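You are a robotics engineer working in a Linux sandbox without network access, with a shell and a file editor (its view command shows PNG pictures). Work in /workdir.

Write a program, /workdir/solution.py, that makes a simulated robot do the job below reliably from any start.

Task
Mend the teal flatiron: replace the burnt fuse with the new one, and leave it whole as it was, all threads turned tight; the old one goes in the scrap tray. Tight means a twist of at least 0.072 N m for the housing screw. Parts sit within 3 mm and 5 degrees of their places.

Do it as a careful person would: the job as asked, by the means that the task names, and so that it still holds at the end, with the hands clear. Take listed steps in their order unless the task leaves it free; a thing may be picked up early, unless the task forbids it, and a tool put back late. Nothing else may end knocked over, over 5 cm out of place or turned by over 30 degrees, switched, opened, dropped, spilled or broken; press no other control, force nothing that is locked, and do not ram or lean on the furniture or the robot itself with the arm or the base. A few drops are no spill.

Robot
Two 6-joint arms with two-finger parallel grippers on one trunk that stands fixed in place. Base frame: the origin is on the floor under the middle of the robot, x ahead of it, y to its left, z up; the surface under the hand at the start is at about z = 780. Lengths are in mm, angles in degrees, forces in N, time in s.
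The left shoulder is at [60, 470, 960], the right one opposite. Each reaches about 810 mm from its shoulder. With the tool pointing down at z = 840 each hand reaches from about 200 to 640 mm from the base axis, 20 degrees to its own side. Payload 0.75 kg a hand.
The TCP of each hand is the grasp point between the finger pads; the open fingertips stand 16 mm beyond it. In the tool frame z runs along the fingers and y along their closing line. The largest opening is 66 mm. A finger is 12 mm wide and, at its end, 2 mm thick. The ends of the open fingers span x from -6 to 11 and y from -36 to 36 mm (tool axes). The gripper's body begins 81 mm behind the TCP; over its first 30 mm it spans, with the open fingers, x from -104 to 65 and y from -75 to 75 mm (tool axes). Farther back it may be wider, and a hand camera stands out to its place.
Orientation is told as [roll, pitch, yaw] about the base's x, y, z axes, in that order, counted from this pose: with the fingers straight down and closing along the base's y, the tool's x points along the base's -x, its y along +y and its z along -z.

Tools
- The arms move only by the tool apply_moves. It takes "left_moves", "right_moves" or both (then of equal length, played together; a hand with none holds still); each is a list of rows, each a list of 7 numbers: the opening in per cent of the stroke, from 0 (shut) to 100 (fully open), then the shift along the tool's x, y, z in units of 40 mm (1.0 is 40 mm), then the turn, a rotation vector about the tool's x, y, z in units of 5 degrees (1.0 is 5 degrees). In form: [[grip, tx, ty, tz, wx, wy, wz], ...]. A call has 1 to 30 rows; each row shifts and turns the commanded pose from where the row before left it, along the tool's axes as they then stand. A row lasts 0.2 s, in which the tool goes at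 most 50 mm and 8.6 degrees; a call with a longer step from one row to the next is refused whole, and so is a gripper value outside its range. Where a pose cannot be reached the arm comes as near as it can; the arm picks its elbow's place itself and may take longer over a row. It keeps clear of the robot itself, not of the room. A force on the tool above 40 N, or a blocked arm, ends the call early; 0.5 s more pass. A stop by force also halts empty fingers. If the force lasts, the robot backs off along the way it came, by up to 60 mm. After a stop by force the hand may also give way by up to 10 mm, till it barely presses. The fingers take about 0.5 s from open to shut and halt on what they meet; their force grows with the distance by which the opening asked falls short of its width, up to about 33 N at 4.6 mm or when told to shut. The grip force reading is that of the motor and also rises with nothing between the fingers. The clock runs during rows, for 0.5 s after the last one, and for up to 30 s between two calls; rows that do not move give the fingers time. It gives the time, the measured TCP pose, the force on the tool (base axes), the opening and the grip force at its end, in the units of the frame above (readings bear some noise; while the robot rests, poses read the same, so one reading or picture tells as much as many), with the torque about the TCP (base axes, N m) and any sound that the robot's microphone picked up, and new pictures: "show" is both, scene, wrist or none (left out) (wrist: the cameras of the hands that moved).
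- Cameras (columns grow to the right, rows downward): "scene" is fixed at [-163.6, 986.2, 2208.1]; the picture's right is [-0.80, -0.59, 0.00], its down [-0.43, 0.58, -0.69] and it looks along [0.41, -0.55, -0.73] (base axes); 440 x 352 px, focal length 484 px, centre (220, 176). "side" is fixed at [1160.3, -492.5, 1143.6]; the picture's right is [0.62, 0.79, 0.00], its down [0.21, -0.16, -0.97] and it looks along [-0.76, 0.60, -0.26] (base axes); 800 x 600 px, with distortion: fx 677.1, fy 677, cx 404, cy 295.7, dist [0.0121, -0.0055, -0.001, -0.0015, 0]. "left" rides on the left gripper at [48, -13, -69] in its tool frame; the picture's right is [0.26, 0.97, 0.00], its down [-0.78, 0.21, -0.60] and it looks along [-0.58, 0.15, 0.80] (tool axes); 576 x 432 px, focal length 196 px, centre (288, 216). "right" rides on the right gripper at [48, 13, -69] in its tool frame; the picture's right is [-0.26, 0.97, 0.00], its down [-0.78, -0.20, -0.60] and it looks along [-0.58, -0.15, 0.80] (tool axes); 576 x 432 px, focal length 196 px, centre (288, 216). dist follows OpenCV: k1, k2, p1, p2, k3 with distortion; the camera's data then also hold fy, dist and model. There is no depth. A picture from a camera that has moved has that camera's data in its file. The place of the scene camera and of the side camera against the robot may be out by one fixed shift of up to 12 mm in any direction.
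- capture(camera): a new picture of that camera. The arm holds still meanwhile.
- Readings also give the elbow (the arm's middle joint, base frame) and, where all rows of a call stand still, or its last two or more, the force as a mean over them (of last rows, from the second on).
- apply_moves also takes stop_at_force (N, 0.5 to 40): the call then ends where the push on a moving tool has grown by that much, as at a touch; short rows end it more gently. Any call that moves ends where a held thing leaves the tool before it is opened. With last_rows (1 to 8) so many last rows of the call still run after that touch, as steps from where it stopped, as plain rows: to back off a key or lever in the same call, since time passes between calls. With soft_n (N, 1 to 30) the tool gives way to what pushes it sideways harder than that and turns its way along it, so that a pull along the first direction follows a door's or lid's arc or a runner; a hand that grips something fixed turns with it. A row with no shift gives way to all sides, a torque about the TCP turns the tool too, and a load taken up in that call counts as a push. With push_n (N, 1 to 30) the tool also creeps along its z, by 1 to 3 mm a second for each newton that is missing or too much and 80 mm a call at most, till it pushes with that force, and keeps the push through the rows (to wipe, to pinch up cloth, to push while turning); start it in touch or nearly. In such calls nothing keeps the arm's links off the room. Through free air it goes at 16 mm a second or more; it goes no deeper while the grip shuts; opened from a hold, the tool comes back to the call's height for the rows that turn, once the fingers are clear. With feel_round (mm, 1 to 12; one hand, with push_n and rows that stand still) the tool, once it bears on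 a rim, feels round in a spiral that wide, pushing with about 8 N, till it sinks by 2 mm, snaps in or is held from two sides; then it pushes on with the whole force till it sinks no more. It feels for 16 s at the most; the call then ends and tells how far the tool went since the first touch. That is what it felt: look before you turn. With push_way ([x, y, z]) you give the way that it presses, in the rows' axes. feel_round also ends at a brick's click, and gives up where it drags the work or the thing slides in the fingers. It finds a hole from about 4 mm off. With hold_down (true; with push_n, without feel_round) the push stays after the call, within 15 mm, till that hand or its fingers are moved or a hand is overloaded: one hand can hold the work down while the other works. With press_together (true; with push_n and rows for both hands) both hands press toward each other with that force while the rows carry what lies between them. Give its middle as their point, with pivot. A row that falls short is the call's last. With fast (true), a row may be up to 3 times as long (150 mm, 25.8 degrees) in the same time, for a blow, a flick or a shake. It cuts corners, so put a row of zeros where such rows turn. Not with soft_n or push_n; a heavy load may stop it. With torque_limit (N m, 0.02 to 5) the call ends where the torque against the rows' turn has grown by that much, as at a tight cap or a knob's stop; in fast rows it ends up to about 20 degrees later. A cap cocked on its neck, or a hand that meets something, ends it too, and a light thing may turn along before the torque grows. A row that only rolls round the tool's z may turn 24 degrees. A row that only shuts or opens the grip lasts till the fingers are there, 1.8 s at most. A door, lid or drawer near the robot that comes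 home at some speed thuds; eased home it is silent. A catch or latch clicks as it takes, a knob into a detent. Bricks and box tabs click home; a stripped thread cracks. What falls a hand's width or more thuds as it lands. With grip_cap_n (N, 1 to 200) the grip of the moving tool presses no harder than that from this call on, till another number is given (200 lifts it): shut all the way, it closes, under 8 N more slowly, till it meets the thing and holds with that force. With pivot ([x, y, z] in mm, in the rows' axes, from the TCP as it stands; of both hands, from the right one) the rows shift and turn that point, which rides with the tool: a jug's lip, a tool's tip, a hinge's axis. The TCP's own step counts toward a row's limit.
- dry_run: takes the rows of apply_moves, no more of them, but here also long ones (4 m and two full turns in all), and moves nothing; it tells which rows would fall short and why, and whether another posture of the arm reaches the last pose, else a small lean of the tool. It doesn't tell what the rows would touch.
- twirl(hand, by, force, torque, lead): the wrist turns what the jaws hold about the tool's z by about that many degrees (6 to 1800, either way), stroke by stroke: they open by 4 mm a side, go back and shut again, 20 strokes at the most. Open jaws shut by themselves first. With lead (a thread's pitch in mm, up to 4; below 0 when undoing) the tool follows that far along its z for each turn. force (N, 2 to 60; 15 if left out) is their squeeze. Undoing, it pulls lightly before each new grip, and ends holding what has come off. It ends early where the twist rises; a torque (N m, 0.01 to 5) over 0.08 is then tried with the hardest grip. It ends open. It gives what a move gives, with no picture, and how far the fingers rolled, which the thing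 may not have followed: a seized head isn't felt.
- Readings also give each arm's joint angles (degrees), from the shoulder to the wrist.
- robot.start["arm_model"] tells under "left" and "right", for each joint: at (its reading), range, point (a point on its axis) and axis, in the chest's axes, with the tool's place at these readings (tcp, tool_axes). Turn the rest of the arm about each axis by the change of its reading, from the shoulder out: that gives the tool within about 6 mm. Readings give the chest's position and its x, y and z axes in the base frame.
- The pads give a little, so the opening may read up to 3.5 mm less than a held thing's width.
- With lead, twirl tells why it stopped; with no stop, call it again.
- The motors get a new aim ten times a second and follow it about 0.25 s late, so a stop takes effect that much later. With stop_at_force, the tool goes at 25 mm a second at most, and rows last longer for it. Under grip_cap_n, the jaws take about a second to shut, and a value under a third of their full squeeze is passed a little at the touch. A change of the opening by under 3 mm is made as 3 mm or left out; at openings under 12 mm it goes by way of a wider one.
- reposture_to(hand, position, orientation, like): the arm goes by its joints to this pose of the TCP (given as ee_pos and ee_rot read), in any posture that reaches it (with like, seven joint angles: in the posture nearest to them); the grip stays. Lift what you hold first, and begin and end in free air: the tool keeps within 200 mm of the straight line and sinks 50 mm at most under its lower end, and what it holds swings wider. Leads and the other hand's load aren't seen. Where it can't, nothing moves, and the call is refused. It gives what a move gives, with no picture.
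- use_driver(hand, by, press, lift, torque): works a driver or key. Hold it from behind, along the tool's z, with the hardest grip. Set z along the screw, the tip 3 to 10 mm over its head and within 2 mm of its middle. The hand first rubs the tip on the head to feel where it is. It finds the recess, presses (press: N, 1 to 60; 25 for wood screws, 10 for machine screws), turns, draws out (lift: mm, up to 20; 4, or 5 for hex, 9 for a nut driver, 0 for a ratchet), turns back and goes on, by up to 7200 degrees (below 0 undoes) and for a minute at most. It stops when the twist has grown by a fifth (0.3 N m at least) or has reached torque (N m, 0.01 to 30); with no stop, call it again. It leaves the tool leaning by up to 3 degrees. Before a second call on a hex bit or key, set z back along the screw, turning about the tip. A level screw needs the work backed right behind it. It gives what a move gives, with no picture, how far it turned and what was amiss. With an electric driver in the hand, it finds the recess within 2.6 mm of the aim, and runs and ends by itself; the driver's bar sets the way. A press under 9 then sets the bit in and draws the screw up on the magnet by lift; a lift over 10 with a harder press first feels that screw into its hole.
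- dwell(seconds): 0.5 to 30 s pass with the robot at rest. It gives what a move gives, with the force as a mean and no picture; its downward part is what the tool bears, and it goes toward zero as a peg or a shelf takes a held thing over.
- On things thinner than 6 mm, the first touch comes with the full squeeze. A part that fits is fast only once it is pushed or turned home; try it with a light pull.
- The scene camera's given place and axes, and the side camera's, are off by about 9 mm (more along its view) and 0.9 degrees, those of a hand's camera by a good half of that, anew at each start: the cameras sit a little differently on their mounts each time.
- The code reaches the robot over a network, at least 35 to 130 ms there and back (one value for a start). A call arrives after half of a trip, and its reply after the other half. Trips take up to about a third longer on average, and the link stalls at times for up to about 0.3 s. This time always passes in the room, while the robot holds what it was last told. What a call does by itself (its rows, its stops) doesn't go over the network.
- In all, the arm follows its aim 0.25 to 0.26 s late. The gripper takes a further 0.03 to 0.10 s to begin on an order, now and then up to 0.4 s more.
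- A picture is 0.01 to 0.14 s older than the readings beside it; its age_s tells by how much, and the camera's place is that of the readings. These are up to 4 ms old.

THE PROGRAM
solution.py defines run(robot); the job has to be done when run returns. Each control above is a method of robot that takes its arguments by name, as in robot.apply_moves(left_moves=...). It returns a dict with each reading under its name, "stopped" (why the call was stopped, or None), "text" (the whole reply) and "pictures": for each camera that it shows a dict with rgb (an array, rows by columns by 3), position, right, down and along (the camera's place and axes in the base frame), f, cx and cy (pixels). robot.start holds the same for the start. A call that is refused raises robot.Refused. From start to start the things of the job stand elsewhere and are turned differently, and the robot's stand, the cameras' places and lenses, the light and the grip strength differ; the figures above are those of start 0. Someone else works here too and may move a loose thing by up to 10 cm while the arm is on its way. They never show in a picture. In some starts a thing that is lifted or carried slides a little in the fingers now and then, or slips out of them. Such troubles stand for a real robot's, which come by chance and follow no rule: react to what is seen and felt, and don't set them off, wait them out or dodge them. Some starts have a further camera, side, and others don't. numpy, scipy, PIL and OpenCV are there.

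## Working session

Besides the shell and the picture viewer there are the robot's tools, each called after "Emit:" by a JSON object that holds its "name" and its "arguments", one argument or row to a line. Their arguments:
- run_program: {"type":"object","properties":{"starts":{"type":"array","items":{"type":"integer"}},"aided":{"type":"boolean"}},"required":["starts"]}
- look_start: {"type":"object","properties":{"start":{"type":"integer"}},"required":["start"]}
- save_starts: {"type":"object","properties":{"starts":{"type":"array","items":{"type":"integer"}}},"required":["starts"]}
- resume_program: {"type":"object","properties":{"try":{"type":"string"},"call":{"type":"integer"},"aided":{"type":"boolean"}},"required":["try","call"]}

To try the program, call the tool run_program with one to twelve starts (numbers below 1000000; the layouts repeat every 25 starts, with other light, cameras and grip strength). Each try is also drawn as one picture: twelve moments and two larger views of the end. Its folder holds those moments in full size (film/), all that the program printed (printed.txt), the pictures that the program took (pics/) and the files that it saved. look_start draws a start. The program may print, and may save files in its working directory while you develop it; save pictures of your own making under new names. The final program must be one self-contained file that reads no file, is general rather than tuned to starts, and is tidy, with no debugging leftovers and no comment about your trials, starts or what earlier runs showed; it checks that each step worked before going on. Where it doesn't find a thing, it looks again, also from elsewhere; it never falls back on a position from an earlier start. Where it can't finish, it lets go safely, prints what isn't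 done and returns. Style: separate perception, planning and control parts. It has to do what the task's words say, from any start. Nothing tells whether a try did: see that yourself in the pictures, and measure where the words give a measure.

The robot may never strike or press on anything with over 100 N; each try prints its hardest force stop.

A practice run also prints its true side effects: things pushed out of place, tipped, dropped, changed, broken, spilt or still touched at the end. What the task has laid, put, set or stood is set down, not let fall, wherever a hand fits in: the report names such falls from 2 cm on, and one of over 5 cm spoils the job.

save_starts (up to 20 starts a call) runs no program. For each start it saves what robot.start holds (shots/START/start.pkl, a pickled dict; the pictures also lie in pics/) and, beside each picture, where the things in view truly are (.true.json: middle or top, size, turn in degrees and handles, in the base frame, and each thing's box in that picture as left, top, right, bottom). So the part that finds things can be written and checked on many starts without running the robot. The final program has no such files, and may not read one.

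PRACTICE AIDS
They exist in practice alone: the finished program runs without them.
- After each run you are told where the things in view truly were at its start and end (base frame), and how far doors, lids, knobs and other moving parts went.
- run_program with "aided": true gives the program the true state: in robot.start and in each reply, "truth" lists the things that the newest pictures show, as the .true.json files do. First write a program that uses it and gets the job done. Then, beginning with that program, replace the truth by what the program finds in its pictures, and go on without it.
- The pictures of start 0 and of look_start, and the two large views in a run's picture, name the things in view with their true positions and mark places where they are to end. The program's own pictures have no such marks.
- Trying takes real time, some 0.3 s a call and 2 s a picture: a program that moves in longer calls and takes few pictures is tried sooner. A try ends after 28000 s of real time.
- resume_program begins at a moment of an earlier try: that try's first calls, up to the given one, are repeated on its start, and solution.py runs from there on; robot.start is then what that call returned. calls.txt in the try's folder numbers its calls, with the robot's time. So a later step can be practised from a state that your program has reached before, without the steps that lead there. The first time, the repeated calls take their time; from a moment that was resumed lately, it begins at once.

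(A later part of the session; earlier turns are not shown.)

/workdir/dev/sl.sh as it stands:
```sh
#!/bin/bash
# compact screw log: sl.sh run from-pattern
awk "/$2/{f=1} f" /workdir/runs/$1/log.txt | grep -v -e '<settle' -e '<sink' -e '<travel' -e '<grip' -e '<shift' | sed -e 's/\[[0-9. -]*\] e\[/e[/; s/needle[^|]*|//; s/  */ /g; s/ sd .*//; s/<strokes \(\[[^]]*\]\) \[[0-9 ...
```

Emit:
{"name": "run_program", "arguments": {
  "starts": [50,51,52,53,54,55,58,60,62,66,67,72],
  "aided": true
}}

```text
start 50: the program ran to its end; ended at 490 s after 290 calls; force stops 0; side effects: none; picture: runs/055_start50/film.png
truly, at the start (base frame, mm): black skirt middle [455.0, 33.0, 818.0], turned 90.0 degrees; teal housing middle [454.0, 32.0, 874.0], turned 90.0 degrees; new fuse middle [529.0, -142.0, 800.0], turned 84.0 degrees; housing screw middle [455.0, 114.0, 850.0], turned 90.0 degrees; red steam needle middle [455.0, 87.0, 841.0], turned 90.0 degrees; white heel rest middle [455.0, -84.0, 856.0], turned 90.0 degrees; scrap top [515.0, -290.0, 797.0], turned -90.0 degrees; cross screwdriver middle [400.0, -250.0, 808.0], turned -90.0 degrees; grey soleplate middle [455.0, 18.0, 822.0], turned 90.0 degrees; iron job board middle [515.0, 20.0, 791.0], turned -90.0 degrees; scrap tray middle [515.0, -290.0, 804.0], turned -90.0 degrees
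truly, at the end (base frame, mm): black skirt middle [452.0, 72.0, 823.0], turned 90.0 degrees; teal housing middle [452.0, 69.0, 879.0], turned 90.0 degrees; new fuse middle [529.0, -142.0, 800.0], turned 84.0 degrees; housing screw middle [453.0, -37.0, 852.0], turned 128.0 degrees; housing screw middle [451.0, 152.0, 858.0], turned 94.0 degrees; red steam needle middle [452.0, 125.0, 848.0], turned 90.0 degrees; white heel rest middle [431.0, -306.0, 835.0], turned 0.0 degrees; scrap top [515.0, -290.0, 797.0], turned -90.0 degrees; cross screwdriver middle [400.0, -250.0, 808.0], turned -90.0 degrees; scrap tray middle [515.0, -290.0, 804.0], turned -90.0 degrees
Stopped: the iron was not where it had been
Not done: undo the rear screw; undo the nose screw; free the needle; take the housing off; take the tank off; take the skirt off; put the burnt fuse in the scrap tray; fit the new fuse; put the skirt on; put the tank on; put the housing on; turn the nose screw tight; turn the rear screw tight; push the needle home; put the heel rest on

start 51: the program ran to its end; ended at 221 s after 98 calls; force stops 1, the hardest at 49 N; side effects: ti sole was pushed out of place; ti heel is still touched; picture: runs/055_start51/film.png
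truly, at the start (base frame, mm): black skirt middle [405.0, -17.0, 818.0], turned 90.0 degrees; teal housing middle [404.0, -18.0, 874.0], turned 90.0 degrees; new fuse middle [512.0, -81.0, 800.0], turned 144.0 degrees; housing screw middle [405.0, 64.0, 850.0], turned 90.0 degrees; red steam needle middle [405.0, 37.0, 841.0], turned 90.0 degrees; white heel rest middle [404.0, -134.0, 856.0], turned 90.0 degrees; scrap top [465.0, -340.0, 797.0], turned -90.0 degrees; grey soleplate middle [405.0, -32.0, 822.0], turned 90.0 degrees; iron job board middle [465.0, -30.0, 791.0], turned -90.0 degrees; cross screwdriver middle [350.0, -300.0, 808.0], turned -90.0 degrees; scrap tray middle [465.0, -340.0, 804.0], turned -90.0 degrees
truly, at the end (base frame, mm): black skirt middle [403.0, -300.0, 846.0], turned -114.0 degrees; teal housing middle [409.0, -300.0, 902.0], turned -113.0 degrees; new fuse middle [512.0, -81.0, 800.0], turned 144.0 degrees; housing screw middle [374.0, -374.0, 881.0], turned -113.0 degrees; red steam needle middle [384.0, -350.0, 871.0], turned -113.0 degrees; white heel rest middle [453.0, -193.0, 879.0], turned -113.0 degrees; scrap top [455.0, -338.0, 797.0], turned -91.0 degrees; grey soleplate middle [410.0, -287.0, 849.0], turned -113.0 degrees; iron job board middle [465.0, -30.0, 791.0], turned -90.0 degrees; scrap tray middle [455.0, -338.0, 804.0], turned -91.0 degrees; cross screwdriver middle [368.0, -370.0, 807.0], turned -74.0 degrees; red steam seal middle [833.0, -188.0, 809.0], turned -90.0 degrees; small screw middle [844.0, -204.0, 809.0], turned 120.0 degrees; iron heel cover middle [842.0, -294.0, 813.0], turned -112.0 degrees; plastic cup middle [630.0, 570.0, 830.0], turned -90.0 degrees; bit case lid middle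 [879.0, -150.0, 819.0], turned to -0.0 degrees (shut 0.0, open 165.0)
truly, parts that move: bit case lid turns from 0 (shut) to 165 (open) degrees: -0 at the start, -0 to -0 on the way, -0 at the end
Stopped: stopped in row 5 (right hand): the arm was blocked; the commanded pose is now the measured one
Not done: take the heel rest off; undo the rear screw; undo the nose screw; free the needle; take the housing off; take the tank off; take the skirt off; put the burnt fuse in the scrap tray; fit the new fuse; put the skirt on; put the tank on; put the housing on; turn the nose screw tight; turn the rear screw tight; push the needle home; put the heel rest on
The hands are not at rest: stopped in row 5 (right hand): the arm was blocked; the commanded pose is now the measured one

start 52: the program ran to its end; ended at 928 s after 469 calls; force stops 0; side effects: none; picture: runs/055_start52/film.png
truly, at the start (base frame, mm): black skirt middle [355.0, -17.0, 818.0], turned 90.0 degrees; teal housing middle [354.0, -18.0, 874.0], turned 90.0 degrees; new fuse middle [453.0, -34.0, 800.0], turned 80.0 degrees; housing screw middle [355.0, 64.0, 850.0], turned 90.0 degrees; red steam needle middle [355.0, 37.0, 841.0], turned 90.0 degrees; white heel rest middle [355.0, -134.0, 856.0], turned 90.0 degrees; scrap top [379.0, -319.0, 797.0], turned 92.0 degrees; grey soleplate middle [355.0, -32.0, 822.0], turned 90.0 degrees; iron job board middle [415.0, -30.0, 791.0], turned -90.0 degrees; cross screwdriver middle [300.0, -300.0, 808.0], turned -90.0 degrees; scrap tray middle [379.0, -319.0, 804.0], turned 92.0 degrees
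truly, at the end (base frame, mm): black skirt middle [345.0, -10.0, 822.0], turned 96.0 degrees; teal housing middle [346.0, -11.0, 878.0], turned 96.0 degrees; new fuse middle [453.0, -34.0, 800.0], turned 80.0 degrees; housing screw middle [337.0, 69.0, 860.0], turned -129.0 degrees; red steam needle middle [340.0, 43.0, 847.0], turned 141.0 degrees; white heel rest middle [361.0, -219.0, 835.0], turned 120.0 degrees; scrap top [379.0, -319.0, 797.0], turned 93.0 degrees; scrap tray middle [379.0, -319.0, 804.0], turned 93.0 degrees; cross screwdriver middle [300.0, -300.0, 808.0], turned -90.0 degrees; plastic cup middle [580.0, 570.0, 830.0], turned -90.0 degrees
Stopped: the fingers do not get round the nose screw
Not done: undo the nose screw; free the needle; take the housing off; take the tank off; take the skirt off; put the burnt fuse in the scrap tray; fit the new fuse; put the skirt on; put the tank on; put the housing on; turn the nose screw tight; turn the rear screw tight; push the needle home; put the heel rest on

start 53: the program ran to its end; ended at 586 s after 251 calls; force stops 0; side effects: none; picture: runs/055_start53/film.png
truly, at the start (base frame, mm): black skirt middle [455.0, 83.0, 818.0], turned 90.0 degrees; teal housing middle [454.0, 82.0, 874.0], turned 90.0 degrees; new fuse middle [551.0, 77.0, 800.0], turned 99.0 degrees; housing screw middle [455.0, 164.0, 850.0], turned 90.0 degrees; red steam needle middle [455.0, 137.0, 841.0], turned 90.0 degrees; white heel rest middle [455.0, -34.0, 856.0], turned 90.0 degrees; scrap top [499.0, -191.0, 797.0], turned 82.0 degrees; cross screwdriver middle [400.0, -200.0, 808.0], turned -90.0 degrees; iron job board middle [515.0, 70.0, 791.0], turned -90.0 degrees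; scrap tray middle [499.0, -191.0, 804.0], turned 82.0 degrees
truly, at the end (base frame, mm): black skirt middle [455.0, 87.0, 818.0], turned 89.0 degrees; teal housing middle [454.0, 87.0, 874.0], turned 89.0 degrees; new fuse middle [551.0, 76.0, 800.0], turned 99.0 degrees; housing screw middle [454.0, -21.0, 855.0], turned -31.0 degrees; housing screw middle [456.0, 168.0, 852.0], turned 166.0 degrees; red steam needle middle [456.0, 141.0, 843.0], turned 166.0 degrees; white heel rest middle [472.0, -277.0, 836.0], turned 91.0 degrees; scrap top [499.0, -191.0, 797.0], turned 82.0 degrees; cross screwdriver middle [400.0, -201.0, 808.0], turned -90.0 degrees
truly, parts that move: large fibre router front antenna turns from 4 (shut) to 95 (open) degrees: 4.4 at the start, 4.4 to 4.4 on the way, 4.4 at the end
Stopped: the iron was not where it had been
Not done: undo the nose screw; free the needle; take the housing off; take the tank off; take the skirt off; put the burnt fuse in the scrap tray; fit the new fuse; put the skirt on; put the tank on; put the housing on; turn the nose screw tight; turn the rear screw tight; push the needle home; put the heel rest on

start 54: the program ran to its end; ended at 613 s after 372 calls; force stops 0; side effects: none; picture: runs/055_start54/film.png
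truly, at the start (base frame, mm): black skirt middle [405.0, 33.0, 818.0], turned 90.0 degrees; teal housing middle [404.0, 32.0, 874.0], turned 90.0 degrees; new fuse middle [516.0, -17.0, 800.0], turned -167.0 degrees; housing screw middle [405.0, 114.0, 850.0], turned 90.0 degrees; red steam needle middle [405.0, 87.0, 841.0], turned 90.0 degrees; white heel rest middle [405.0, -84.0, 856.0], turned 90.0 degrees; scrap top [460.0, -260.0, 797.0], turned 165.0 degrees; cross screwdriver middle [350.0, -250.0, 808.0], turned -90.0 degrees; scrap tray middle [460.0, -260.0, 804.0], turned 165.0 degrees; grey soleplate middle [405.0, 18.0, 822.0], turned 90.0 degrees; iron job board middle [465.0, 20.0, 791.0], turned -90.0 degrees
truly, at the end (base frame, mm): black skirt middle [406.0, 42.0, 818.0], turned 90.0 degrees; teal housing middle [406.0, 42.0, 874.0], turned 91.0 degrees; new fuse middle [516.0, -15.0, 800.0], turned -167.0 degrees; red steam needle middle [405.0, 96.0, 841.0], turned 91.0 degrees; white heel rest middle [422.0, -168.0, 835.0], turned 90.0 degrees; scrap top [460.0, -258.0, 797.0], turned 165.0 degrees; cross screwdriver middle [350.0, -248.0, 808.0], turned -90.0 degrees; scrap tray middle [460.0, -258.0, 804.0], turned 165.0 degrees; plastic cup middle [630.0, 620.0, 830.0], turned -90.0 degrees
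truly, parts that move: steel terminal screw turns from 0 (shut) to 1080 (open) degrees: -0 at the start, -0 to -0 on the way, -0 at the end; bit case lid turns from 0 (shut) to 165 (open) degrees: -0 at the start, -0 to -0 on the way, -0 at the end
Stopped: the fingers do not get round the rear screw
Not done: undo the rear screw; undo the nose screw; free the needle; take the housing off; take the tank off; take the skirt off; put the burnt fuse in the scrap tray; fit the new fuse; put the skirt on; put the tank on; put the housing on; turn the nose screw tight; turn the rear screw tight; push the needle home; put the heel rest on

start 55: the program ran to its end; ended at 226 s after 105 calls; force stops 0; side effects: ti sole tipped; ti sole was pushed out of place; ti heel is still touched; picture: runs/055_start55/film.png
truly, at the start (base frame, mm): black skirt middle [355.0, 133.0, 818.0], turned 90.0 degrees; teal housing middle [354.0, 132.0, 874.0], turned 90.0 degrees; new fuse middle [461.0, -13.0, 800.0], turned -53.0 degrees; housing screw middle [355.0, 214.0, 850.0], turned 90.0 degrees; red steam needle middle [355.0, 187.0, 841.0], turned 90.0 degrees; white heel rest middle [355.0, 16.0, 856.0], turned 90.0 degrees; scrap top [415.0, -190.0, 797.0], turned -90.0 degrees; cross screwdriver middle [300.0, -150.0, 808.0], turned -90.0 degrees; grey soleplate middle [355.0, 118.0, 822.0], turned 90.0 degrees; scrap tray middle [415.0, -190.0, 804.0], turned -90.0 degrees; iron job board middle [415.0, 120.0, 791.0], turned -90.0 degrees
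truly, at the end (base frame, mm): black skirt middle [436.0, -245.0, 897.0], turned -88.0 degrees; teal housing middle [488.0, -244.0, 917.0], turned -88.0 degrees; new fuse middle [460.0, -13.0, 800.0], turned -53.0 degrees; housing screw middle [469.0, -325.0, 902.0], turned -88.0 degrees; red steam needle middle [460.0, -298.0, 901.0], turned -88.0 degrees; white heel rest middle [466.0, -128.0, 919.0], turned -88.0 degrees; scrap top [409.0, -205.0, 797.0], turned -89.0 degrees; grey soleplate middle [439.0, -230.0, 899.0], turned -88.0 degrees; scrap tray middle [409.0, -205.0, 804.0], turned -89.0 degrees; cross screwdriver middle [326.0, -247.0, 808.0], turned -56.0 degrees; iron job board middle [415.0, 120.0, 791.0], turned -90.0 degrees; iron heel cover middle [792.0, -144.0, 813.0], turned -112.0 degrees; red steam seal middle [783.0, -38.0, 809.0], turned -90.0 degrees; small screw middle [794.0, -54.0, 809.0], turned 120.0 degrees; iron soleplate middle [763.0, -235.0, 815.0], turned 147.0 degrees; bit case lid middle [829.0, 0.0, 819.0], turned to -0.0 degrees (shut 0.0, open 165.0)
truly, parts that move: bit case lid turns from 0 (shut) to 165 (open) degrees: -0 at the start, -0 to -0 on the way, -0 at the end
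Stopped: the spot for the heel rest is taken
Not done: take the heel rest off; undo the rear screw; undo the nose screw; free the needle; take the housing off; take the tank off; take the skirt off; put the burnt fuse in the scrap tray; fit the new fuse; put the skirt on; put the tank on; put the housing on; turn the nose screw tight; turn the rear screw tight; push the needle home; put the heel rest on
The hands are not at rest: the spot for the heel rest is taken

start 58: the program ran to its end; ended at 474 s after 234 calls; force stops 0; side effects: none; picture: runs/055_start58/film.png
truly, at the start (base frame, mm): black skirt middle [505.0, 133.0, 818.0], turned 90.0 degrees; teal housing middle [504.0, 132.0, 874.0], turned 90.0 degrees; new fuse middle [417.0, 10.0, 799.0], turned -168.0 degrees; housing screw middle [505.0, 214.0, 850.0], turned 90.0 degrees; red steam needle middle [505.0, 187.0, 841.0], turned 90.0 degrees; white heel rest middle [505.0, 16.0, 856.0], turned 90.0 degrees; scrap top [553.0, -156.0, 797.0], turned -23.0 degrees; cross screwdriver middle [450.0, -150.0, 808.0], turned -90.0 degrees; scrap tray middle [553.0, -156.0, 804.0], turned -23.0 degrees; grey soleplate middle [505.0, 118.0, 822.0], turned 90.0 degrees; iron job board middle [565.0, 120.0, 791.0], turned -90.0 degrees
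truly, at the end (base frame, mm): black skirt middle [506.0, 140.0, 818.0], turned 91.0 degrees; teal housing middle [506.0, 139.0, 874.0], turned 91.0 degrees; new fuse middle [418.0, 10.0, 799.0], turned -168.0 degrees; housing screw middle [504.0, 220.0, 850.0], turned 92.0 degrees; red steam needle middle [505.0, 193.0, 841.0], turned 91.0 degrees; white heel rest middle [522.0, -57.0, 835.0], turned 120.0 degrees; scrap top [554.0, -156.0, 797.0], turned -23.0 degrees
Stopped: no place to look from
Not done: undo the rear screw; undo the nose screw; free the needle; take the housing off; take the tank off; take the skirt off; put the burnt fuse in the scrap tray; fit the new fuse; put the skirt on; put the tank on; put the housing on; turn the nose screw tight; turn the rear screw tight; push the needle home; put the heel rest on

start 60: the program ran to its end; ended at 603 s after 394 calls; force stops 0; side effects: none; picture: runs/055_start60/film.png
truly, at the start (base frame, mm): black skirt middle [355.0, 33.0, 818.0], turned 90.0 degrees; teal housing middle [354.0, 32.0, 874.0], turned 90.0 degrees; new fuse middle [460.0, -78.0, 800.0], turned 127.0 degrees; housing screw middle [355.0, 114.0, 850.0], turned 90.0 degrees; red steam needle middle [355.0, 87.0, 841.0], turned 90.0 degrees; white heel rest middle [355.0, -84.0, 856.0], turned 90.0 degrees; scrap top [425.0, -255.0, 797.0], turned -158.0 degrees; cross screwdriver middle [300.0, -250.0, 808.0], turned -90.0 degrees; scrap tray middle [425.0, -255.0, 804.0], turned -158.0 degrees; grey soleplate middle [355.0, 18.0, 822.0], turned 90.0 degrees; iron job board middle [415.0, 20.0, 791.0], turned -90.0 degrees
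truly, at the end (base frame, mm): black skirt middle [356.0, 41.0, 818.0], turned 91.0 degrees; teal housing middle [355.0, 41.0, 874.0], turned 91.0 degrees; new fuse middle [460.0, -77.0, 800.0], turned 127.0 degrees; housing screw middle [354.0, 122.0, 850.0], turned 92.0 degrees; red steam needle middle [355.0, 95.0, 841.0], turned 91.0 degrees; white heel rest middle [511.0, -327.0, 837.0], turned -90.0 degrees; scrap top [425.0, -254.0, 797.0], turned -158.0 degrees; cross screwdriver middle [300.0, -249.0, 808.0], turned -90.0 degrees; scrap tray middle [425.0, -254.0, 804.0], turned -158.0 degrees; plastic cup middle [580.0, 620.0, 830.0], turned -90.0 degrees
truly, parts that move: bit case lid turns from 0 (shut) to 165 (open) degrees: -0 at the start, -0 to -0 on the way, -0 at the end
Stopped: the fingers do not get round the rear screw
Not done: undo the rear screw; undo the nose screw; free the needle; take the housing off; take the tank off; take the skirt off; put the burnt fuse in the scrap tray; fit the new fuse; put the skirt on; put the tank on; put the housing on; turn the nose screw tight; turn the rear screw tight; push the needle home; put the heel rest on

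start 62: the program ran to its end; ended at 952 s after 516 calls; force stops 0; side effects: ti sole was pushed out of place; ti housing is still touched; picture: runs/055_start62/film.png
truly, at the start (base frame, mm): black skirt middle [405.0, 133.0, 818.0], turned 90.0 degrees; teal housing middle [404.0, 132.0, 874.0], turned 90.0 degrees; new fuse middle [311.0, 73.0, 799.0], turned 140.0 degrees; housing screw middle [405.0, 214.0, 850.0], turned 90.0 degrees; red steam needle middle [405.0, 187.0, 841.0], turned 90.0 degrees; white heel rest middle [405.0, 16.0, 856.0], turned 90.0 degrees; scrap top [465.0, -190.0, 797.0], turned -90.0 degrees; cross screwdriver middle [350.0, -150.0, 808.0], turned -90.0 degrees; scrap tray middle [465.0, -190.0, 804.0], turned -90.0 degrees; grey soleplate middle [405.0, 118.0, 822.0], turned 90.0 degrees; iron job board middle [465.0, 120.0, 791.0], turned -90.0 degrees
truly, at the end (base frame, mm): black skirt middle [529.0, 228.0, 821.0], turned 88.0 degrees; pale blue tank middle [529.0, 214.0, 838.0], turned 86.0 degrees; teal housing middle [528.0, 218.0, 909.0], turned 89.0 degrees; new fuse middle [297.0, 27.0, 799.0], turned 143.0 degrees; housing screw middle [528.0, 303.0, 907.0], turned -180.0 degrees; red steam needle middle [539.0, 264.0, 917.0], turned 42.0 degrees; white heel rest middle [540.0, -242.0, 837.0], turned 2.0 degrees; scrap top [462.0, -228.0, 797.0], turned -87.0 degrees; grey soleplate middle [529.0, 214.0, 825.0], turned 88.0 degrees; iron job board middle [448.0, 81.0, 791.0], turned -87.0 degrees; iron leaflet middle [745.0, 400.0, 913.0], turned -90.0 degrees; red steam seal middle [833.0, -38.0, 809.0], turned -90.0 degrees; large fibre router front antenna middle [914.0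, 271.0, 838.0], turned to 4.4 degrees (shut 4.0, open 95.0); bit case lid middle [879.0, 0.0, 819.0], turned to -0.0 degrees (shut 0.0, open 165.0); cross screwdriver middle [346.0, -194.0, 808.0], turned -88.0 degrees; screwdriver bit case middle [876.0, 8.0, 810.0], turned -63.0 degrees
truly, parts that move: steel terminal screw turns from 0 (shut) to 1080 (open) degrees: -0 at the start, -0 to -0 on the way, -0 at the end; brass terminal screw turns from 0 (shut) to 1080 (open) degrees: 360 at the start, 360 to 360 on the way, 360 at the end; bit case lid turns from 0 (shut) to 165 (open) degrees: -0 at the start, -0 to -0 on the way, -0 at the end; large fibre router front antenna turns from 4 (shut) to 95 (open) degrees: 4.4 at the start, 4.4 to 4.4 on the way, 4.4 at the end
Stopped: the spot for the housing is taken
Not done: take the housing off; take the tank off; take the skirt off; put the burnt fuse in the scrap tray; fit the new fuse; put the skirt on; put the tank on; put the housing on; turn the nose screw tight; turn the rear screw tight; push the needle home; put the heel rest on
The hands are not at rest: the spot for the housing is taken

start 66: the program ran to its end; ended at 912 s after 481 calls; force stops 0; side effects: none; picture: runs/055_start66/film.png
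truly, at the start (base frame, mm): black skirt middle [405.0, 83.0, 818.0], turned 90.0 degrees; teal housing middle [404.0, 82.0, 874.0], turned 90.0 degrees; new fuse middle [455.0, -139.0, 800.0], turned 103.0 degrees; housing screw middle [405.0, 164.0, 850.0], turned 90.0 degrees; red steam needle middle [405.0, 137.0, 841.0], turned 90.0 degrees; white heel rest middle [405.0, -34.0, 856.0], turned 90.0 degrees; scrap top [465.0, -240.0, 797.0], turned -90.0 degrees; cross screwdriver middle [350.0, -200.0, 808.0], turned -90.0 degrees; grey soleplate middle [405.0, 68.0, 822.0], turned 90.0 degrees; iron job board middle [465.0, 70.0, 791.0], turned -90.0 degrees; scrap tray middle [465.0, -240.0, 804.0], turned -90.0 degrees; iron leaflet middle [745.0, 350.0, 913.0], turned -90.0 degrees
truly, at the end (base frame, mm): black skirt middle [403.0, 85.0, 818.0], turned 91.0 degrees; teal housing middle [402.0, 84.0, 874.0], turned 91.0 degrees; new fuse middle [455.0, -138.0, 800.0], turned 103.0 degrees; red steam needle middle [402.0, 138.0, 843.0], turned -59.0 degrees; white heel rest middle [384.0, -257.0, 835.0], turned 0.0 degrees; scrap top [465.0, -239.0, 797.0], turned -90.0 degrees; scrap tray middle [465.0, -239.0, 804.0], turned -90.0 degrees; cross screwdriver middle [350.0, -199.0, 808.0], turned -90.0 degrees
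truly, parts that move: steel terminal screw turns from 0 (shut) to 1080 (open) degrees: -0 at the start, -0 to -0 on the way, -0 at the end; bit case lid turns from 0 (shut) to 165 (open) degrees: -0 at the start, -0 to -0 on the way, -0 at the end
Stopped: the iron was not where it had been
Not done: undo the nose screw; free the needle; take the housing off; take the tank off; take the skirt off; put the burnt fuse in the scrap tray; fit the new fuse; put the skirt on; put the tank on; put the housing on; turn the nose screw tight; turn the rear screw tight; push the needle home; put the heel rest on

start 67: the program ran to its end; ended at 870 s after 448 calls; force stops 0; side effects: none; picture: runs/055_start67/film.png
truly, at the start (base frame, mm): black skirt middle [455.0, 133.0, 818.0], turned 90.0 degrees; teal housing middle [454.0, 132.0, 874.0], turned 90.0 degrees; new fuse middle [441.0, -44.0, 799.0], turned -170.0 degrees; housing screw middle [455.0, 214.0, 850.0], turned 90.0 degrees; red steam needle middle [455.0, 187.0, 841.0], turned 90.0 degrees; white heel rest middle [455.0, 16.0, 856.0], turned 90.0 degrees; scrap top [538.0, -161.0, 798.0], turned -31.0 degrees; cross screwdriver middle [400.0, -150.0, 808.0], turned -90.0 degrees; grey soleplate middle [455.0, 118.0, 822.0], turned 90.0 degrees; iron job board middle [515.0, 120.0, 791.0], turned -90.0 degrees; scrap tray middle [538.0, -161.0, 805.0], turned -31.0 degrees
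truly, at the end (base frame, mm): black skirt middle [437.0, 139.0, 822.0], turned 102.0 degrees; teal housing middle [437.0, 138.0, 878.0], turned 102.0 degrees; new fuse middle [441.0, -46.0, 799.0], turned -170.0 degrees; housing screw middle [420.0, 217.0, 858.0], turned 78.0 degrees; red steam needle middle [426.0, 191.0, 848.0], turned 138.0 degrees; white heel rest middle [483.0, -230.0, 836.0], turned 91.0 degrees; scrap top [538.0, -163.0, 798.0], turned -30.0 degrees
truly, parts that move: steel terminal screw turns from 0 (shut) to 1080 (open) degrees: -0 at the start, -0 to -0 on the way, -0 at the end
Stopped: the fingers do not get round the nose screw
Not done: undo the nose screw; free the needle; take the housing off; take the tank off; take the skirt off; put the burnt fuse in the scrap tray; fit the new fuse; put the skirt on; put the tank on; put the housing on; turn the nose screw tight; turn the rear screw tight; push the needle home; put the heel rest on

start 72: the program ran to its end; ended at 195 s after 94 calls; force stops 0; side effects: none; picture: runs/055_start72/film.png
truly, at the start (base frame, mm): black skirt middle [505.0, 183.0, 818.0], turned 90.0 degrees; teal housing middle [504.0, 182.0, 874.0], turned 90.0 degrees; new fuse middle [413.0, 108.0, 799.0], turned -14.0 degrees; housing screw middle [505.0, 264.0, 850.0], turned 90.0 degrees; red steam needle middle [505.0, 237.0, 841.0], turned 90.0 degrees; white heel rest middle [505.0, 66.0, 856.0], turned 90.0 degrees; scrap top [565.0, -140.0, 797.0], turned -90.0 degrees; cross screwdriver middle [450.0, -100.0, 808.0], turned -90.0 degrees; scrap tray middle [565.0, -140.0, 804.0], turned -90.0 degrees; grey soleplate middle [505.0, 168.0, 822.0], turned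 90.0 degrees; iron job board middle [565.0, 170.0, 791.0], turned -90.0 degrees
truly, at the end (base frame, mm): black skirt middle [504.0, 183.0, 818.0], turned 90.0 degrees; teal housing middle [503.0, 182.0, 874.0], turned 90.0 degrees; new fuse middle [413.0, 108.0, 799.0], turned -14.0 degrees; housing screw middle [504.0, 264.0, 850.0], turned 90.0 degrees; red steam needle middle [504.0, 237.0, 841.0], turned 90.0 degrees; white heel rest middle [673.0, 222.0, 837.0], turned 60.0 degrees; scrap top [565.0, -140.0, 797.0], turned -90.0 degrees
truly, parts that move: bit case lid turns from 0 (shut) to 165 (open) degrees: -0 at the start, -0 to -0 on the way, -0 at the end
Stopped: no place to look from
Not done: undo the rear screw; undo the nose screw; free the needle; take the housing off; take the tank off; take the skirt off; put the burnt fuse in the scrap tray; fit the new fuse; put the skirt on; put the tank on; put the housing on; turn the nose screw tight; turn the rear screw tight; push the needle home; put the heel rest on
```

```bash
cd /workdir
for n in 50 51 52 53 54 55 58 60 62 66 67 72; do echo "--- $n $(head -1 runs/055_start$n/log.txt | cut -c12-) $(grep '== end' runs/055_start$n/log.txt)"; grep -h '<stance' runs/055_start$n/log.txt | sed 's/.*stance(//' | uniq | tr '\n' ' '; echo; done
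```

```text
--- 50  cwd /workdir/runs/055_start50 50  489.8  290 == end wall 1022
right rear lean 6 to 180 sw 14)  
--- 51  cwd /workdir/runs/055_start51 51  221.4   98 == end wall 342

--- 52  cwd /workdir/runs/055_start52 52  927.5  469 == end wall 2230
right rear lean 6 to 180 sw 14)  left nose lean 0 to 0 sw 22.5)  
--- 53  cwd /workdir/runs/055_start53 53  586.4  251 == end wall 1129
right rear lean 16 to 180 sw 22.5)  left nose lean 0 to 0 sw 22.5)  
--- 54  cwd /workdir/runs/055_start54 54  613.2  372 == end wall 1453
right rear lean 6 to 180 sw 14)  
--- 55  cwd /workdir/runs/055_start55 55  225.8  105 == end wall 341

--- 58  cwd /workdir/runs/055_start58 58  474.2  234 == end wall 933
right rear lean 27 to 168 sw 19.2)  right rear lean 27 to 140 sw 19.2)  
--- 60  cwd /workdir/runs/055_start60 60  602.6  394 == end wall 1088
right rear lean 6 to 180 sw 14)  
--- 62  cwd /workdir/runs/055_start62 62  952.1  516 == end wall 1977
right rear lean 16 to 180 sw 22.5)  left nose lean 0 to 0 sw 22.5)  
--- 66  cwd /workdir/runs/055_start66 66  911.5  481 == end wall 2068
right rear lean 6 to 180 sw 14)  left nose lean 0 to 0 sw 22.5)  
--- 67  cwd /workdir/runs/055_start67 67  869.5  448 == end wall 1934
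right rear lean 16 to 180 sw 22.5)  left nose lean 0 to 0 sw 22.5)  
--- 72  cwd /workdir/runs/055_start72 72  195.1   94 == end wall 223
right rear lean 35 to 140 sw 16.0)  
```

```bash
cd /workdir; for n in 51 55 50; do echo "--- $n"; awk '/== take the heel/{f=1} f' runs/055_start$n/log.txt | grep -v -e VIEW | head -24 | cut -c1-170; done
```

```text
--- 51
 141.4   53 == take the heel rest off wall 154
 141.4   53 <parking move(grip(right lean 0 w 13.5 hd 90) -> [ 264.4 -359.2  766.6] y180.0 t0.0) 
 146.8   54 <travel right [ 380.1 -360.5 1069. ] e[-1.2 -1.3  0.8  0.1 -0.1  0.1] F[3.5 1.6 1.2] tz 0.010 gap 65.5 
 146.8   55 <parking move(grip(right lean 0 w 13.5 hd 90) -> [ 284.4 -229.2  766.6] y180.0 t0.0) 
 146.8   55  >pick heel rest grip(right lean 0 w 13.5 hd 90)
 146.8   55   >close_on iron grip(right lean 0 w 13.5 hd 90)
 151.9   56     <travel right [ 407.5 -153.   928. ] e[ 0.1  0.2 -0.4 -0.2 -0.2  0.1] F[-3.2 -3.4 -0.9] tz 0.010 gap 26.6 
 151.9   57     sight iron q0.80 n276 d [-0.5  0.3  0.4  0.3  0.2  0.2] sd [0.1 0.2 0.4 0.2 0.2 0.2]
 151.9   57    <locate iron [403.9 -27.3 852.6] [403.6 -19.2 785.9] y90.0 t0.4 
 154.2   60    sight iron q0.71 n240 d [ 0.1  0.   0.7  0.3  0.3 -0.1] sd [0.1 0.2 0.4 0.2 0.3 0.2]
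 156.4   62    <settle [ 407.1 -153.   900.7] e[-0.1  0.1 -0.7  0.2 -0.3  0.4] F[ 2.8  3.5 -0.7] tz -0.010 gap 26.6 
 160.3   66    <sink [-0.78,False] [ 407.9 -152.9  882.6] e[ 0.7  0.2 -0.8 -0.5  0.6  0. ] F[-2.8 -2.7 -0.2] tz -0.031 gap 26.6 
 161.3   67    <settle [ 407.  -152.7  882.9] e[-0.2  0.4 -0.5 -0.7  0.7  0.3] F[ 0.5  0.  -2.5] tz -0.030 gap 26.6 
 162.7   68     !! ['heard: pop']  F [ 0.6  0.8 -0.6]
 162.7   68    <grip [0,3] [ 406.7 -152.9  883.3]  F[ 0.6  0.8 -0.6] tz 0.009 gap 13.5 
 164.9   69   !! ['heard: snap']  F [ 1.7  1.4 -9.2]
 170.3   71 <pick [ 404.1 -177.2  932.1]  F[  0.1   0.9 -13.1] tz 0.043 gap 14.8 
 170.3   71 >set_down [ 284.4 -229.2  766.6] y180.0 t0.0
 174.3   72  <travel right [ 419.9 -218.7  920.8] e[ 2.1  7.2  8.1  1.7 -1.  -1.7] F[ 4.5  9.7 11.6] tz 0.419 gap 14.6 
 174.3   73  sight heel rest q0.59 n75 d [ 2.9  5.5 -5.7  6.4 -4.4 -2.9] sd [0.4 0.9 1.6 1.7 1.1 0.6]
 177.2   75  <sink [46.09,True] [ 422.4 -218.3  915.4] e[ 4.1  7.4 46.1  1.8 -2.8  0.5] F[ 8.9 15.8 25.7] tz 0.445 gap 16.0 
 179.0   76  <back_off [ 426.9 -227.7  948.1]  F[  0.   -0.1 -12.2] tz 0.124 gap 16.1 
 179.0   76  ** Mishap the spot for the heel rest is taken
 180.2   77 <back_off [ 425.6 -228.2  959.9]  F[ -1.   -0.7 -12.5] tz 0.094 gap 16.1 
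--- 55
 142.4   52 == take the heel rest off wall 152
 142.4   52 <parking move(grip(right lean 0 w 13.5 hd 90) -> [ 212.1 -208.3  770.2] y-179.9 t0.0) 
 147.6   53 <travel right [ 329.  -209.2 1072.6] e[-0.  -1.   0.9  0.2 -0.2  0.1] F[3.4 3.7 2. ] tz 0.040 gap 66.0 
 147.6   54 <parking move(grip(right lean 0 w 13.5 hd 90) -> [ 377.3 -106.8  770.2] y60.1 t0.0) 
 147.6   54  >pick heel rest grip(right lean 0 w 13.5 hd 90)
 147.6   54   >close_on iron grip(right lean 0 w 13.5 hd 90)
 153.6   55     <travel right [ 343.1  -18.4 1006. ] e[-0.7 -0.8 -1.  -0.5 -0.   0.2] F[-4.7 -7.7 -3.2] tz 0.020 gap 27.0 
 153.6   56     sight iron q0.89 n356 d [-0.4 -0.  -0.4  0.   0.1  0.1] sd [0.2 0.1 0.3 0.2 0.2 0.1]
 153.6   56    <locate iron [350.6 125.  855.3] [350.5 132.8 788.6] y90.1 t0.1 
 157.0   59    sight iron q0.57 n205 d [-0.   0.2 -0.3 -0.1  0.   0.1] sd [0.1 0.3 0.5 0.2 0.2 0.2]
 160.1   62    <settle [354.2  -0.5 902. ] e[-0.2 -0.2 -3.   0.3 -0.  -0.1] F[-4.4 -6.2 -1.2] tz -0.040 gap 27.0 
 163.3   65    <sink [-0.22,False] [354.6   0.5 886.8] e[ 0.2  0.9 -0.2 -0.3  0.4  0. ] F[1.  1.1 2.1] tz -0.030 gap 27.0 
 167.2   69    <settle [355.3  -0.2 886. ] e[ 0.9  0.2 -0.9 -0.2  0.3  0.2] F[ 3.5  5.4 -0.4] tz -0.010 gap 27.0 
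 168.6   70    <grip [0,3] [355.6  -0.1 886.8]  F[ 1.4  2.4 -0.3] tz 0.011 gap 13.5 
 176.9   73   !! [] stopped in row 17 (right hand): the arm was blocked; the commanded pose is now the measured one F [-2.7 -4.7 -5.5]
 177.7   74   ** Mishap stopped in row 17 (right hand): the arm was blocked; the commanded pose is now the measured one
 178.8   75 <back_off [353.2 -22.5 922.5]  F[ -3.4  -5.5 -10.4] tz 0.088 gap 13.8 
 178.8   75 >set_down [330.1  53.1 770.2] y120.1 t0.0
 181.9   76  <travel right [401.3 -61.  902.1] e[  1.4  -0.4 -14.1  -1.    0.7  -1.8] F[ 8.   9.4 -6. ] tz 0.468 gap 13.8 
 181.9   77  sight heel rest q0.56 n77 d [ 2.2 -0.5 -2.2 -0.4 -5.2 -3.1] sd [0.2 0.9 0.8 1.6 0.6 0.4]
 184.4   79  <sink [21.68,True] [409.4 -64.  891.1] e[ 7.6 -4.3 21.7 -0.1 -0.5 -0.9] F[ 1.7 -4.1  7.6] tz 0.380 gap 14.0 
 186.0   80  <back_off [398.3 -58.5 923.3]  F[ -2.6  -3.7 -12.2] tz 0.068 gap 15.6 
 186.0   80  ** Mishap the spot for the heel rest is taken
 187.2   81 <back_off [396.1 -60.9 931. ]  F[-4.6 -5.3 -8.7] tz 0.013 gap 16.1 
--- 50
 135.4   50 == take the heel rest off wall 147
 135.4   50 <parking move(grip(right lean 0 w 13.5 hd 90) -> [ 316.3 -307.   768.5] y-179.8 t0.0) 
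 140.7   51 <travel right [ 433.5 -308.6 1069.1] e[ 0.3 -1.9 -0.9 -0.2  0.2  0.1] F[4.7 2.8 1.9] tz -0.030 gap 65.8 
 140.7   52 <parking move(grip(right lean 0 w 13.5 hd 90) -> [ 550.1 -306.3  768.5] y0.2 t0.0) 
 140.7   52  >pick heel rest grip(right lean 0 w 13.5 hd 90)
 140.7   52   >close_on iron grip(right lean 0 w 13.5 hd 90)
 146.2   53     <travel right [ 456.1 -103.6 1004.6] e[ 0.3 -1.2 -0.7 -0.3  0.1  0.1] F[-6.3 -5.6 -3.4] tz -0.020 gap 27.0 
 146.2   54     sight iron q0.87 n362 d [-0.5  0.1 -0.1  0.   0.   0. ] sd [0.2 0.1 0.3 0.2 0.2 0.1]
 146.2   54    <locate iron [454.7  26.1 853.9] [454.6  33.9 787.2] y90.1 t0.0 
 149.3   57    sight iron q0.64 n181 d [ 0.6 -0.2  0.2  0.4 -0.2 -0.2] sd [0.1 0.4 0.5 0.2 0.3 0.2]
 154.4   62    <settle [ 458.1 -100.   899.7] e[-0.1  0.  -2.9 -0.1  0.1 -0. ] F[ 2.5  1.4 -1.5] tz 0.000 gap 27.0 
 158.3   66    <sink [-2.06,False] [ 457.6 -100.6  882.6] e[-0.6 -0.6 -2.1 -0.4  0.4  0. ] F[-3.8 -3.7 -0.5] tz -0.020 gap 27.0 
 162.2   70    <settle [ 456.6 -101.3  882.8] e[-1.6 -1.3 -1.8 -0.5  0.7  0.2] F[-4.7 -4.9 -1.2] tz 0.029 gap 27.0 
 163.5   71    <grip [0,3] [ 456.3 -100.2  882.7]  F[-2.2 -2.8  2.2] tz -0.019 gap 13.3 
 165.7   72   !! ['heard: pop']  F [-0.9 -0.3 -3.9]
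 170.1   74 <pick [ 455.2 -121.4  946.5]  F[ 2.9  2.1 -1.2] tz -0.010 gap 13.3 
 170.1   74 >set_down [ 550.1 -306.3  768.5] y0.2 t0.0
 174.9   75  <travel right [ 417.6 -310.8  913. ] e[ 0.8 -0.6 -1.4 -0.  -0.2  0.2] F[ 4.1  2.5 -0.7] tz 0.030 gap 13.3 
 174.9   76  sight heel rest q0.76 n88 d [ 0.1 -2.1  1.4  0.5 -1.2 -0.1] sd [0.2 0.3 0.6 0.4 0.5 0.4]
 182.3   83  <sink [-2.00,False] [ 418.3 -307.8  863.4] e[ 1.   0.  -2.  -0.2  0.7  0. ] F[-0.2  1.2  2.6] tz -0.031 gap 13.3 
 182.3   83  >release
 183.8   84   <grip [27,3] [ 417.6 -308.2  861.7]  F[-2.3 -0.8  1.2] tz 0.020 gap 27.3 
 184.6   85   <shift [[0,0,12],0] [ 413.6 -310.3  863.1]  F[-1.6 -0.4 -1.8] tz 0.038 gap 27.3 
 186.7   87   <back_off [ 413.9 -310.6  895.7]  F[ 0.1 -0.2 -3.5] tz -0.020 gap 27.3 
```

```bash
cd /workdir; echo 54; dev/sl.sh 055_start54 '== undo the rear' 130 | head -60
```

```text
54
89 == undo the rear screw wall 208
89 >stand_over rear
89 <stance stance(right rear lean 6 to 180 sw 14) 
91 VIEW 27 right 
91 sight iron q0.76 n293 d [ 0.1 -0.8 0. 0.2 0.1 0. ]
91 <locate iron [404. 23.4 855.7] [403.9 31.4 789.1] y90.2 
94 VIEW 28 right 
94 sight iron q0.65 n291 d [0.1 0.1 0. 0. 0.2 0. ]
94 >turn_screw stance(right rear lean 6 to 180 sw 14) -0.35 12 5
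102 <ready e[ 1.4 0. 1.2 -0.4 0.3 -0.3] F[-0.7 -4.4 5.5] tz 0.038 gap 22.3 
103 S[3,-24.00,13.50] F[-0.9 -1.9 5.4] tz 0.222 gap 7.5 
105 VIEW 29 right screw [405, -72, 850] y151| heel rest [422, -170, 835] y90| sp [406, 21, 822] y90
105 sight iron q0.60 n255 d [ 1.3 3.3 0.4 0.1 0.2 -0.2]
106 <ready e[-0. -1.3 -1. -0.3 0.6 -0.3] F[-2.9 -6.5 7.1] tz 0.165 gap 13.9 
107 S[3,-24.00,13.50] F[ 0.9 -1.3 8.6] tz 0.227 gap 7.5 
109 VIEW 30 right screw [405, -71, 851] y-154| sp [406, 23, 822] y90
109 sight iron q0.57 n258 d [-0.1 1.5 0.3 -0. 0.3 0.2]
109 >turn_screw stance(right rear lean 6 to 180 sw 14) -7.16 14 3
117 <ready e[ 1.1 -0.2 2.9 -0.1 0.1 -0.3] F[-2.2 -7.9 6.2] tz 0.150 gap 13.3 
118 S[3,-28.00,13.50] F[-1.7 -6.5 2.4] tz 0.272 gap 7.5 
119 S[3,-28.00,13.50] F[-0.9 -4.5 2.4] tz 0.306 gap 7.5 
121 VIEW 31 right screw [407, -68, 851] y-24| sp [406, 26, 822] y91
121 sight iron q0.58 n261 d [-0.4 2.9 0.4 -0. 0.2 0.8]
128 <ready e[ 0.5 -1.2 3.2 -0.6 0.3 0.1] F[-0.7 -8.9 6.7] tz 0.108 gap 13.3 
129 S[3,-28.00,13.50] F[ 3.3 -6.1 9.8] tz 0.716 gap 7.7 
131 VIEW 32 right screw [407, -68, 851] y37| needle [405, 94, 841] y91
131 sight iron q0.58 n257 d [ 0.2 0.3 0.3 -0.1 0.2 -0. ]
139 <ready e[ 0. -1.3 1. 0.2 0.2 -0.1] F[-2. -8.3 5.3] tz 0.093 gap 13.6 
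140 S[3,-28.00,13.50] F[-1.3 -6.7 9.3] tz 0.670 gap 7.7 
142 VIEW 33 right screw [406, -68, 851] y127| scrap tray [460, -259, 804] y165
142 sight iron q0.60 n259 d [-0.1 0. 0.3 -0.1 0.2 0. ]
149 <back_off [403.8 -67.8 898.6] F[-0.2 0. -1.8] tz -0.024 gap 13.4 
149 ** Mishap the fingers do not get round the rear screw
149 == undo the rear screw wall 545
149 >stand_over rear
149 <stance stance(right rear lean 6 to 180 sw 14) 
151 VIEW 34 right new fuse [516, -16, 800] y-167
151 sight iron q0.68 n261 d [ 0.4 0.1 -0.3 0. 0.2 -0.1]
151 <locate iron [405.4 31.6 855.4] [405.1 39.4 788.7] y90.7.2 
154 VIEW 35 right 
154 sight iron q0.64 n270 d [0.1 0.2 0.1 0.1 0.3 0. ]
154 >turn_screw stance(right rear lean 6 to 180 sw 14) -0.35 12 5
170 <ready e[ 0.1 -1.3 -0.7 -0.1 0. 0. ] F[-6.1 -9.1 6.2] tz 0.057 gap 21.4 
171 S[3,-24.00,13.50] F[ -7.6 -12.3 6.5] tz 0.474 gap 7.8 
173 VIEW 36 right screw [407, -67, 851] y173| needle [405, 95, 841] y91
173 sight iron q0.56 n258 d [0.2 0. 0.1 0. 0.1 0. ]
188 <ready e[ 1.3 -1. -0.7 -0.2 -0.1 -0.1] F[ 1. -3.6 6.5] tz 0.049 gap 13.9 
189 S[3,-24.00,13.50] F[-1.4 -4.1 9.2] tz 0.365 gap 7.8 
191 VIEW 37 right screw [406, -67, 851] y-140| sp [405, 26, 822] y91
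191 sight iron q0.60 n256 d [-0.5 0. 0. -0. 0.1 -0.2]
191 >turn_screw stance(right rear lean 6 to 180 sw 14) -5.83 14 3
200 <ready e[ 1.3 -0.5 2.9 0.2 -0.2 -0.3] F[-1.3 -6.5 6.2] tz 0.091 gap 13.4 
201 S[3,-28.00,13.50] F[-1.8 -7.9 7.6] tz 0.464 gap 8 
202 S[3,-28.00,13.50] F[-3.9 -9.4 4.9] tz 0.524 gap 7.8 
203 S[3,-28.00,13.50] F[ 0. -7.2 10.3] tz 0.575 gap 7.8 
205 VIEW 38 right screw [407, -67, 852] y50 t1| heel rest [422, -169, 835] y90| sp [406, 26, 822] y91 t1
205 sight iron q0.60 n256 d [0.1 0.3 0.6 0. 0.1 0.1]
211 <ready e[ 0.4 -1.4 3.2 -0.6 0.3 0.2] F[-3.4 -9.1 5.1] tz 0.087 gap 13.6 
212 S[3,-28.00,13.50] F[ -2.7 -10.2 7.3] tz 0.693 gap 7.8 
214 VIEW 39 right screw [407, -67, 852] y126| sp [406, 27, 822] y91
```

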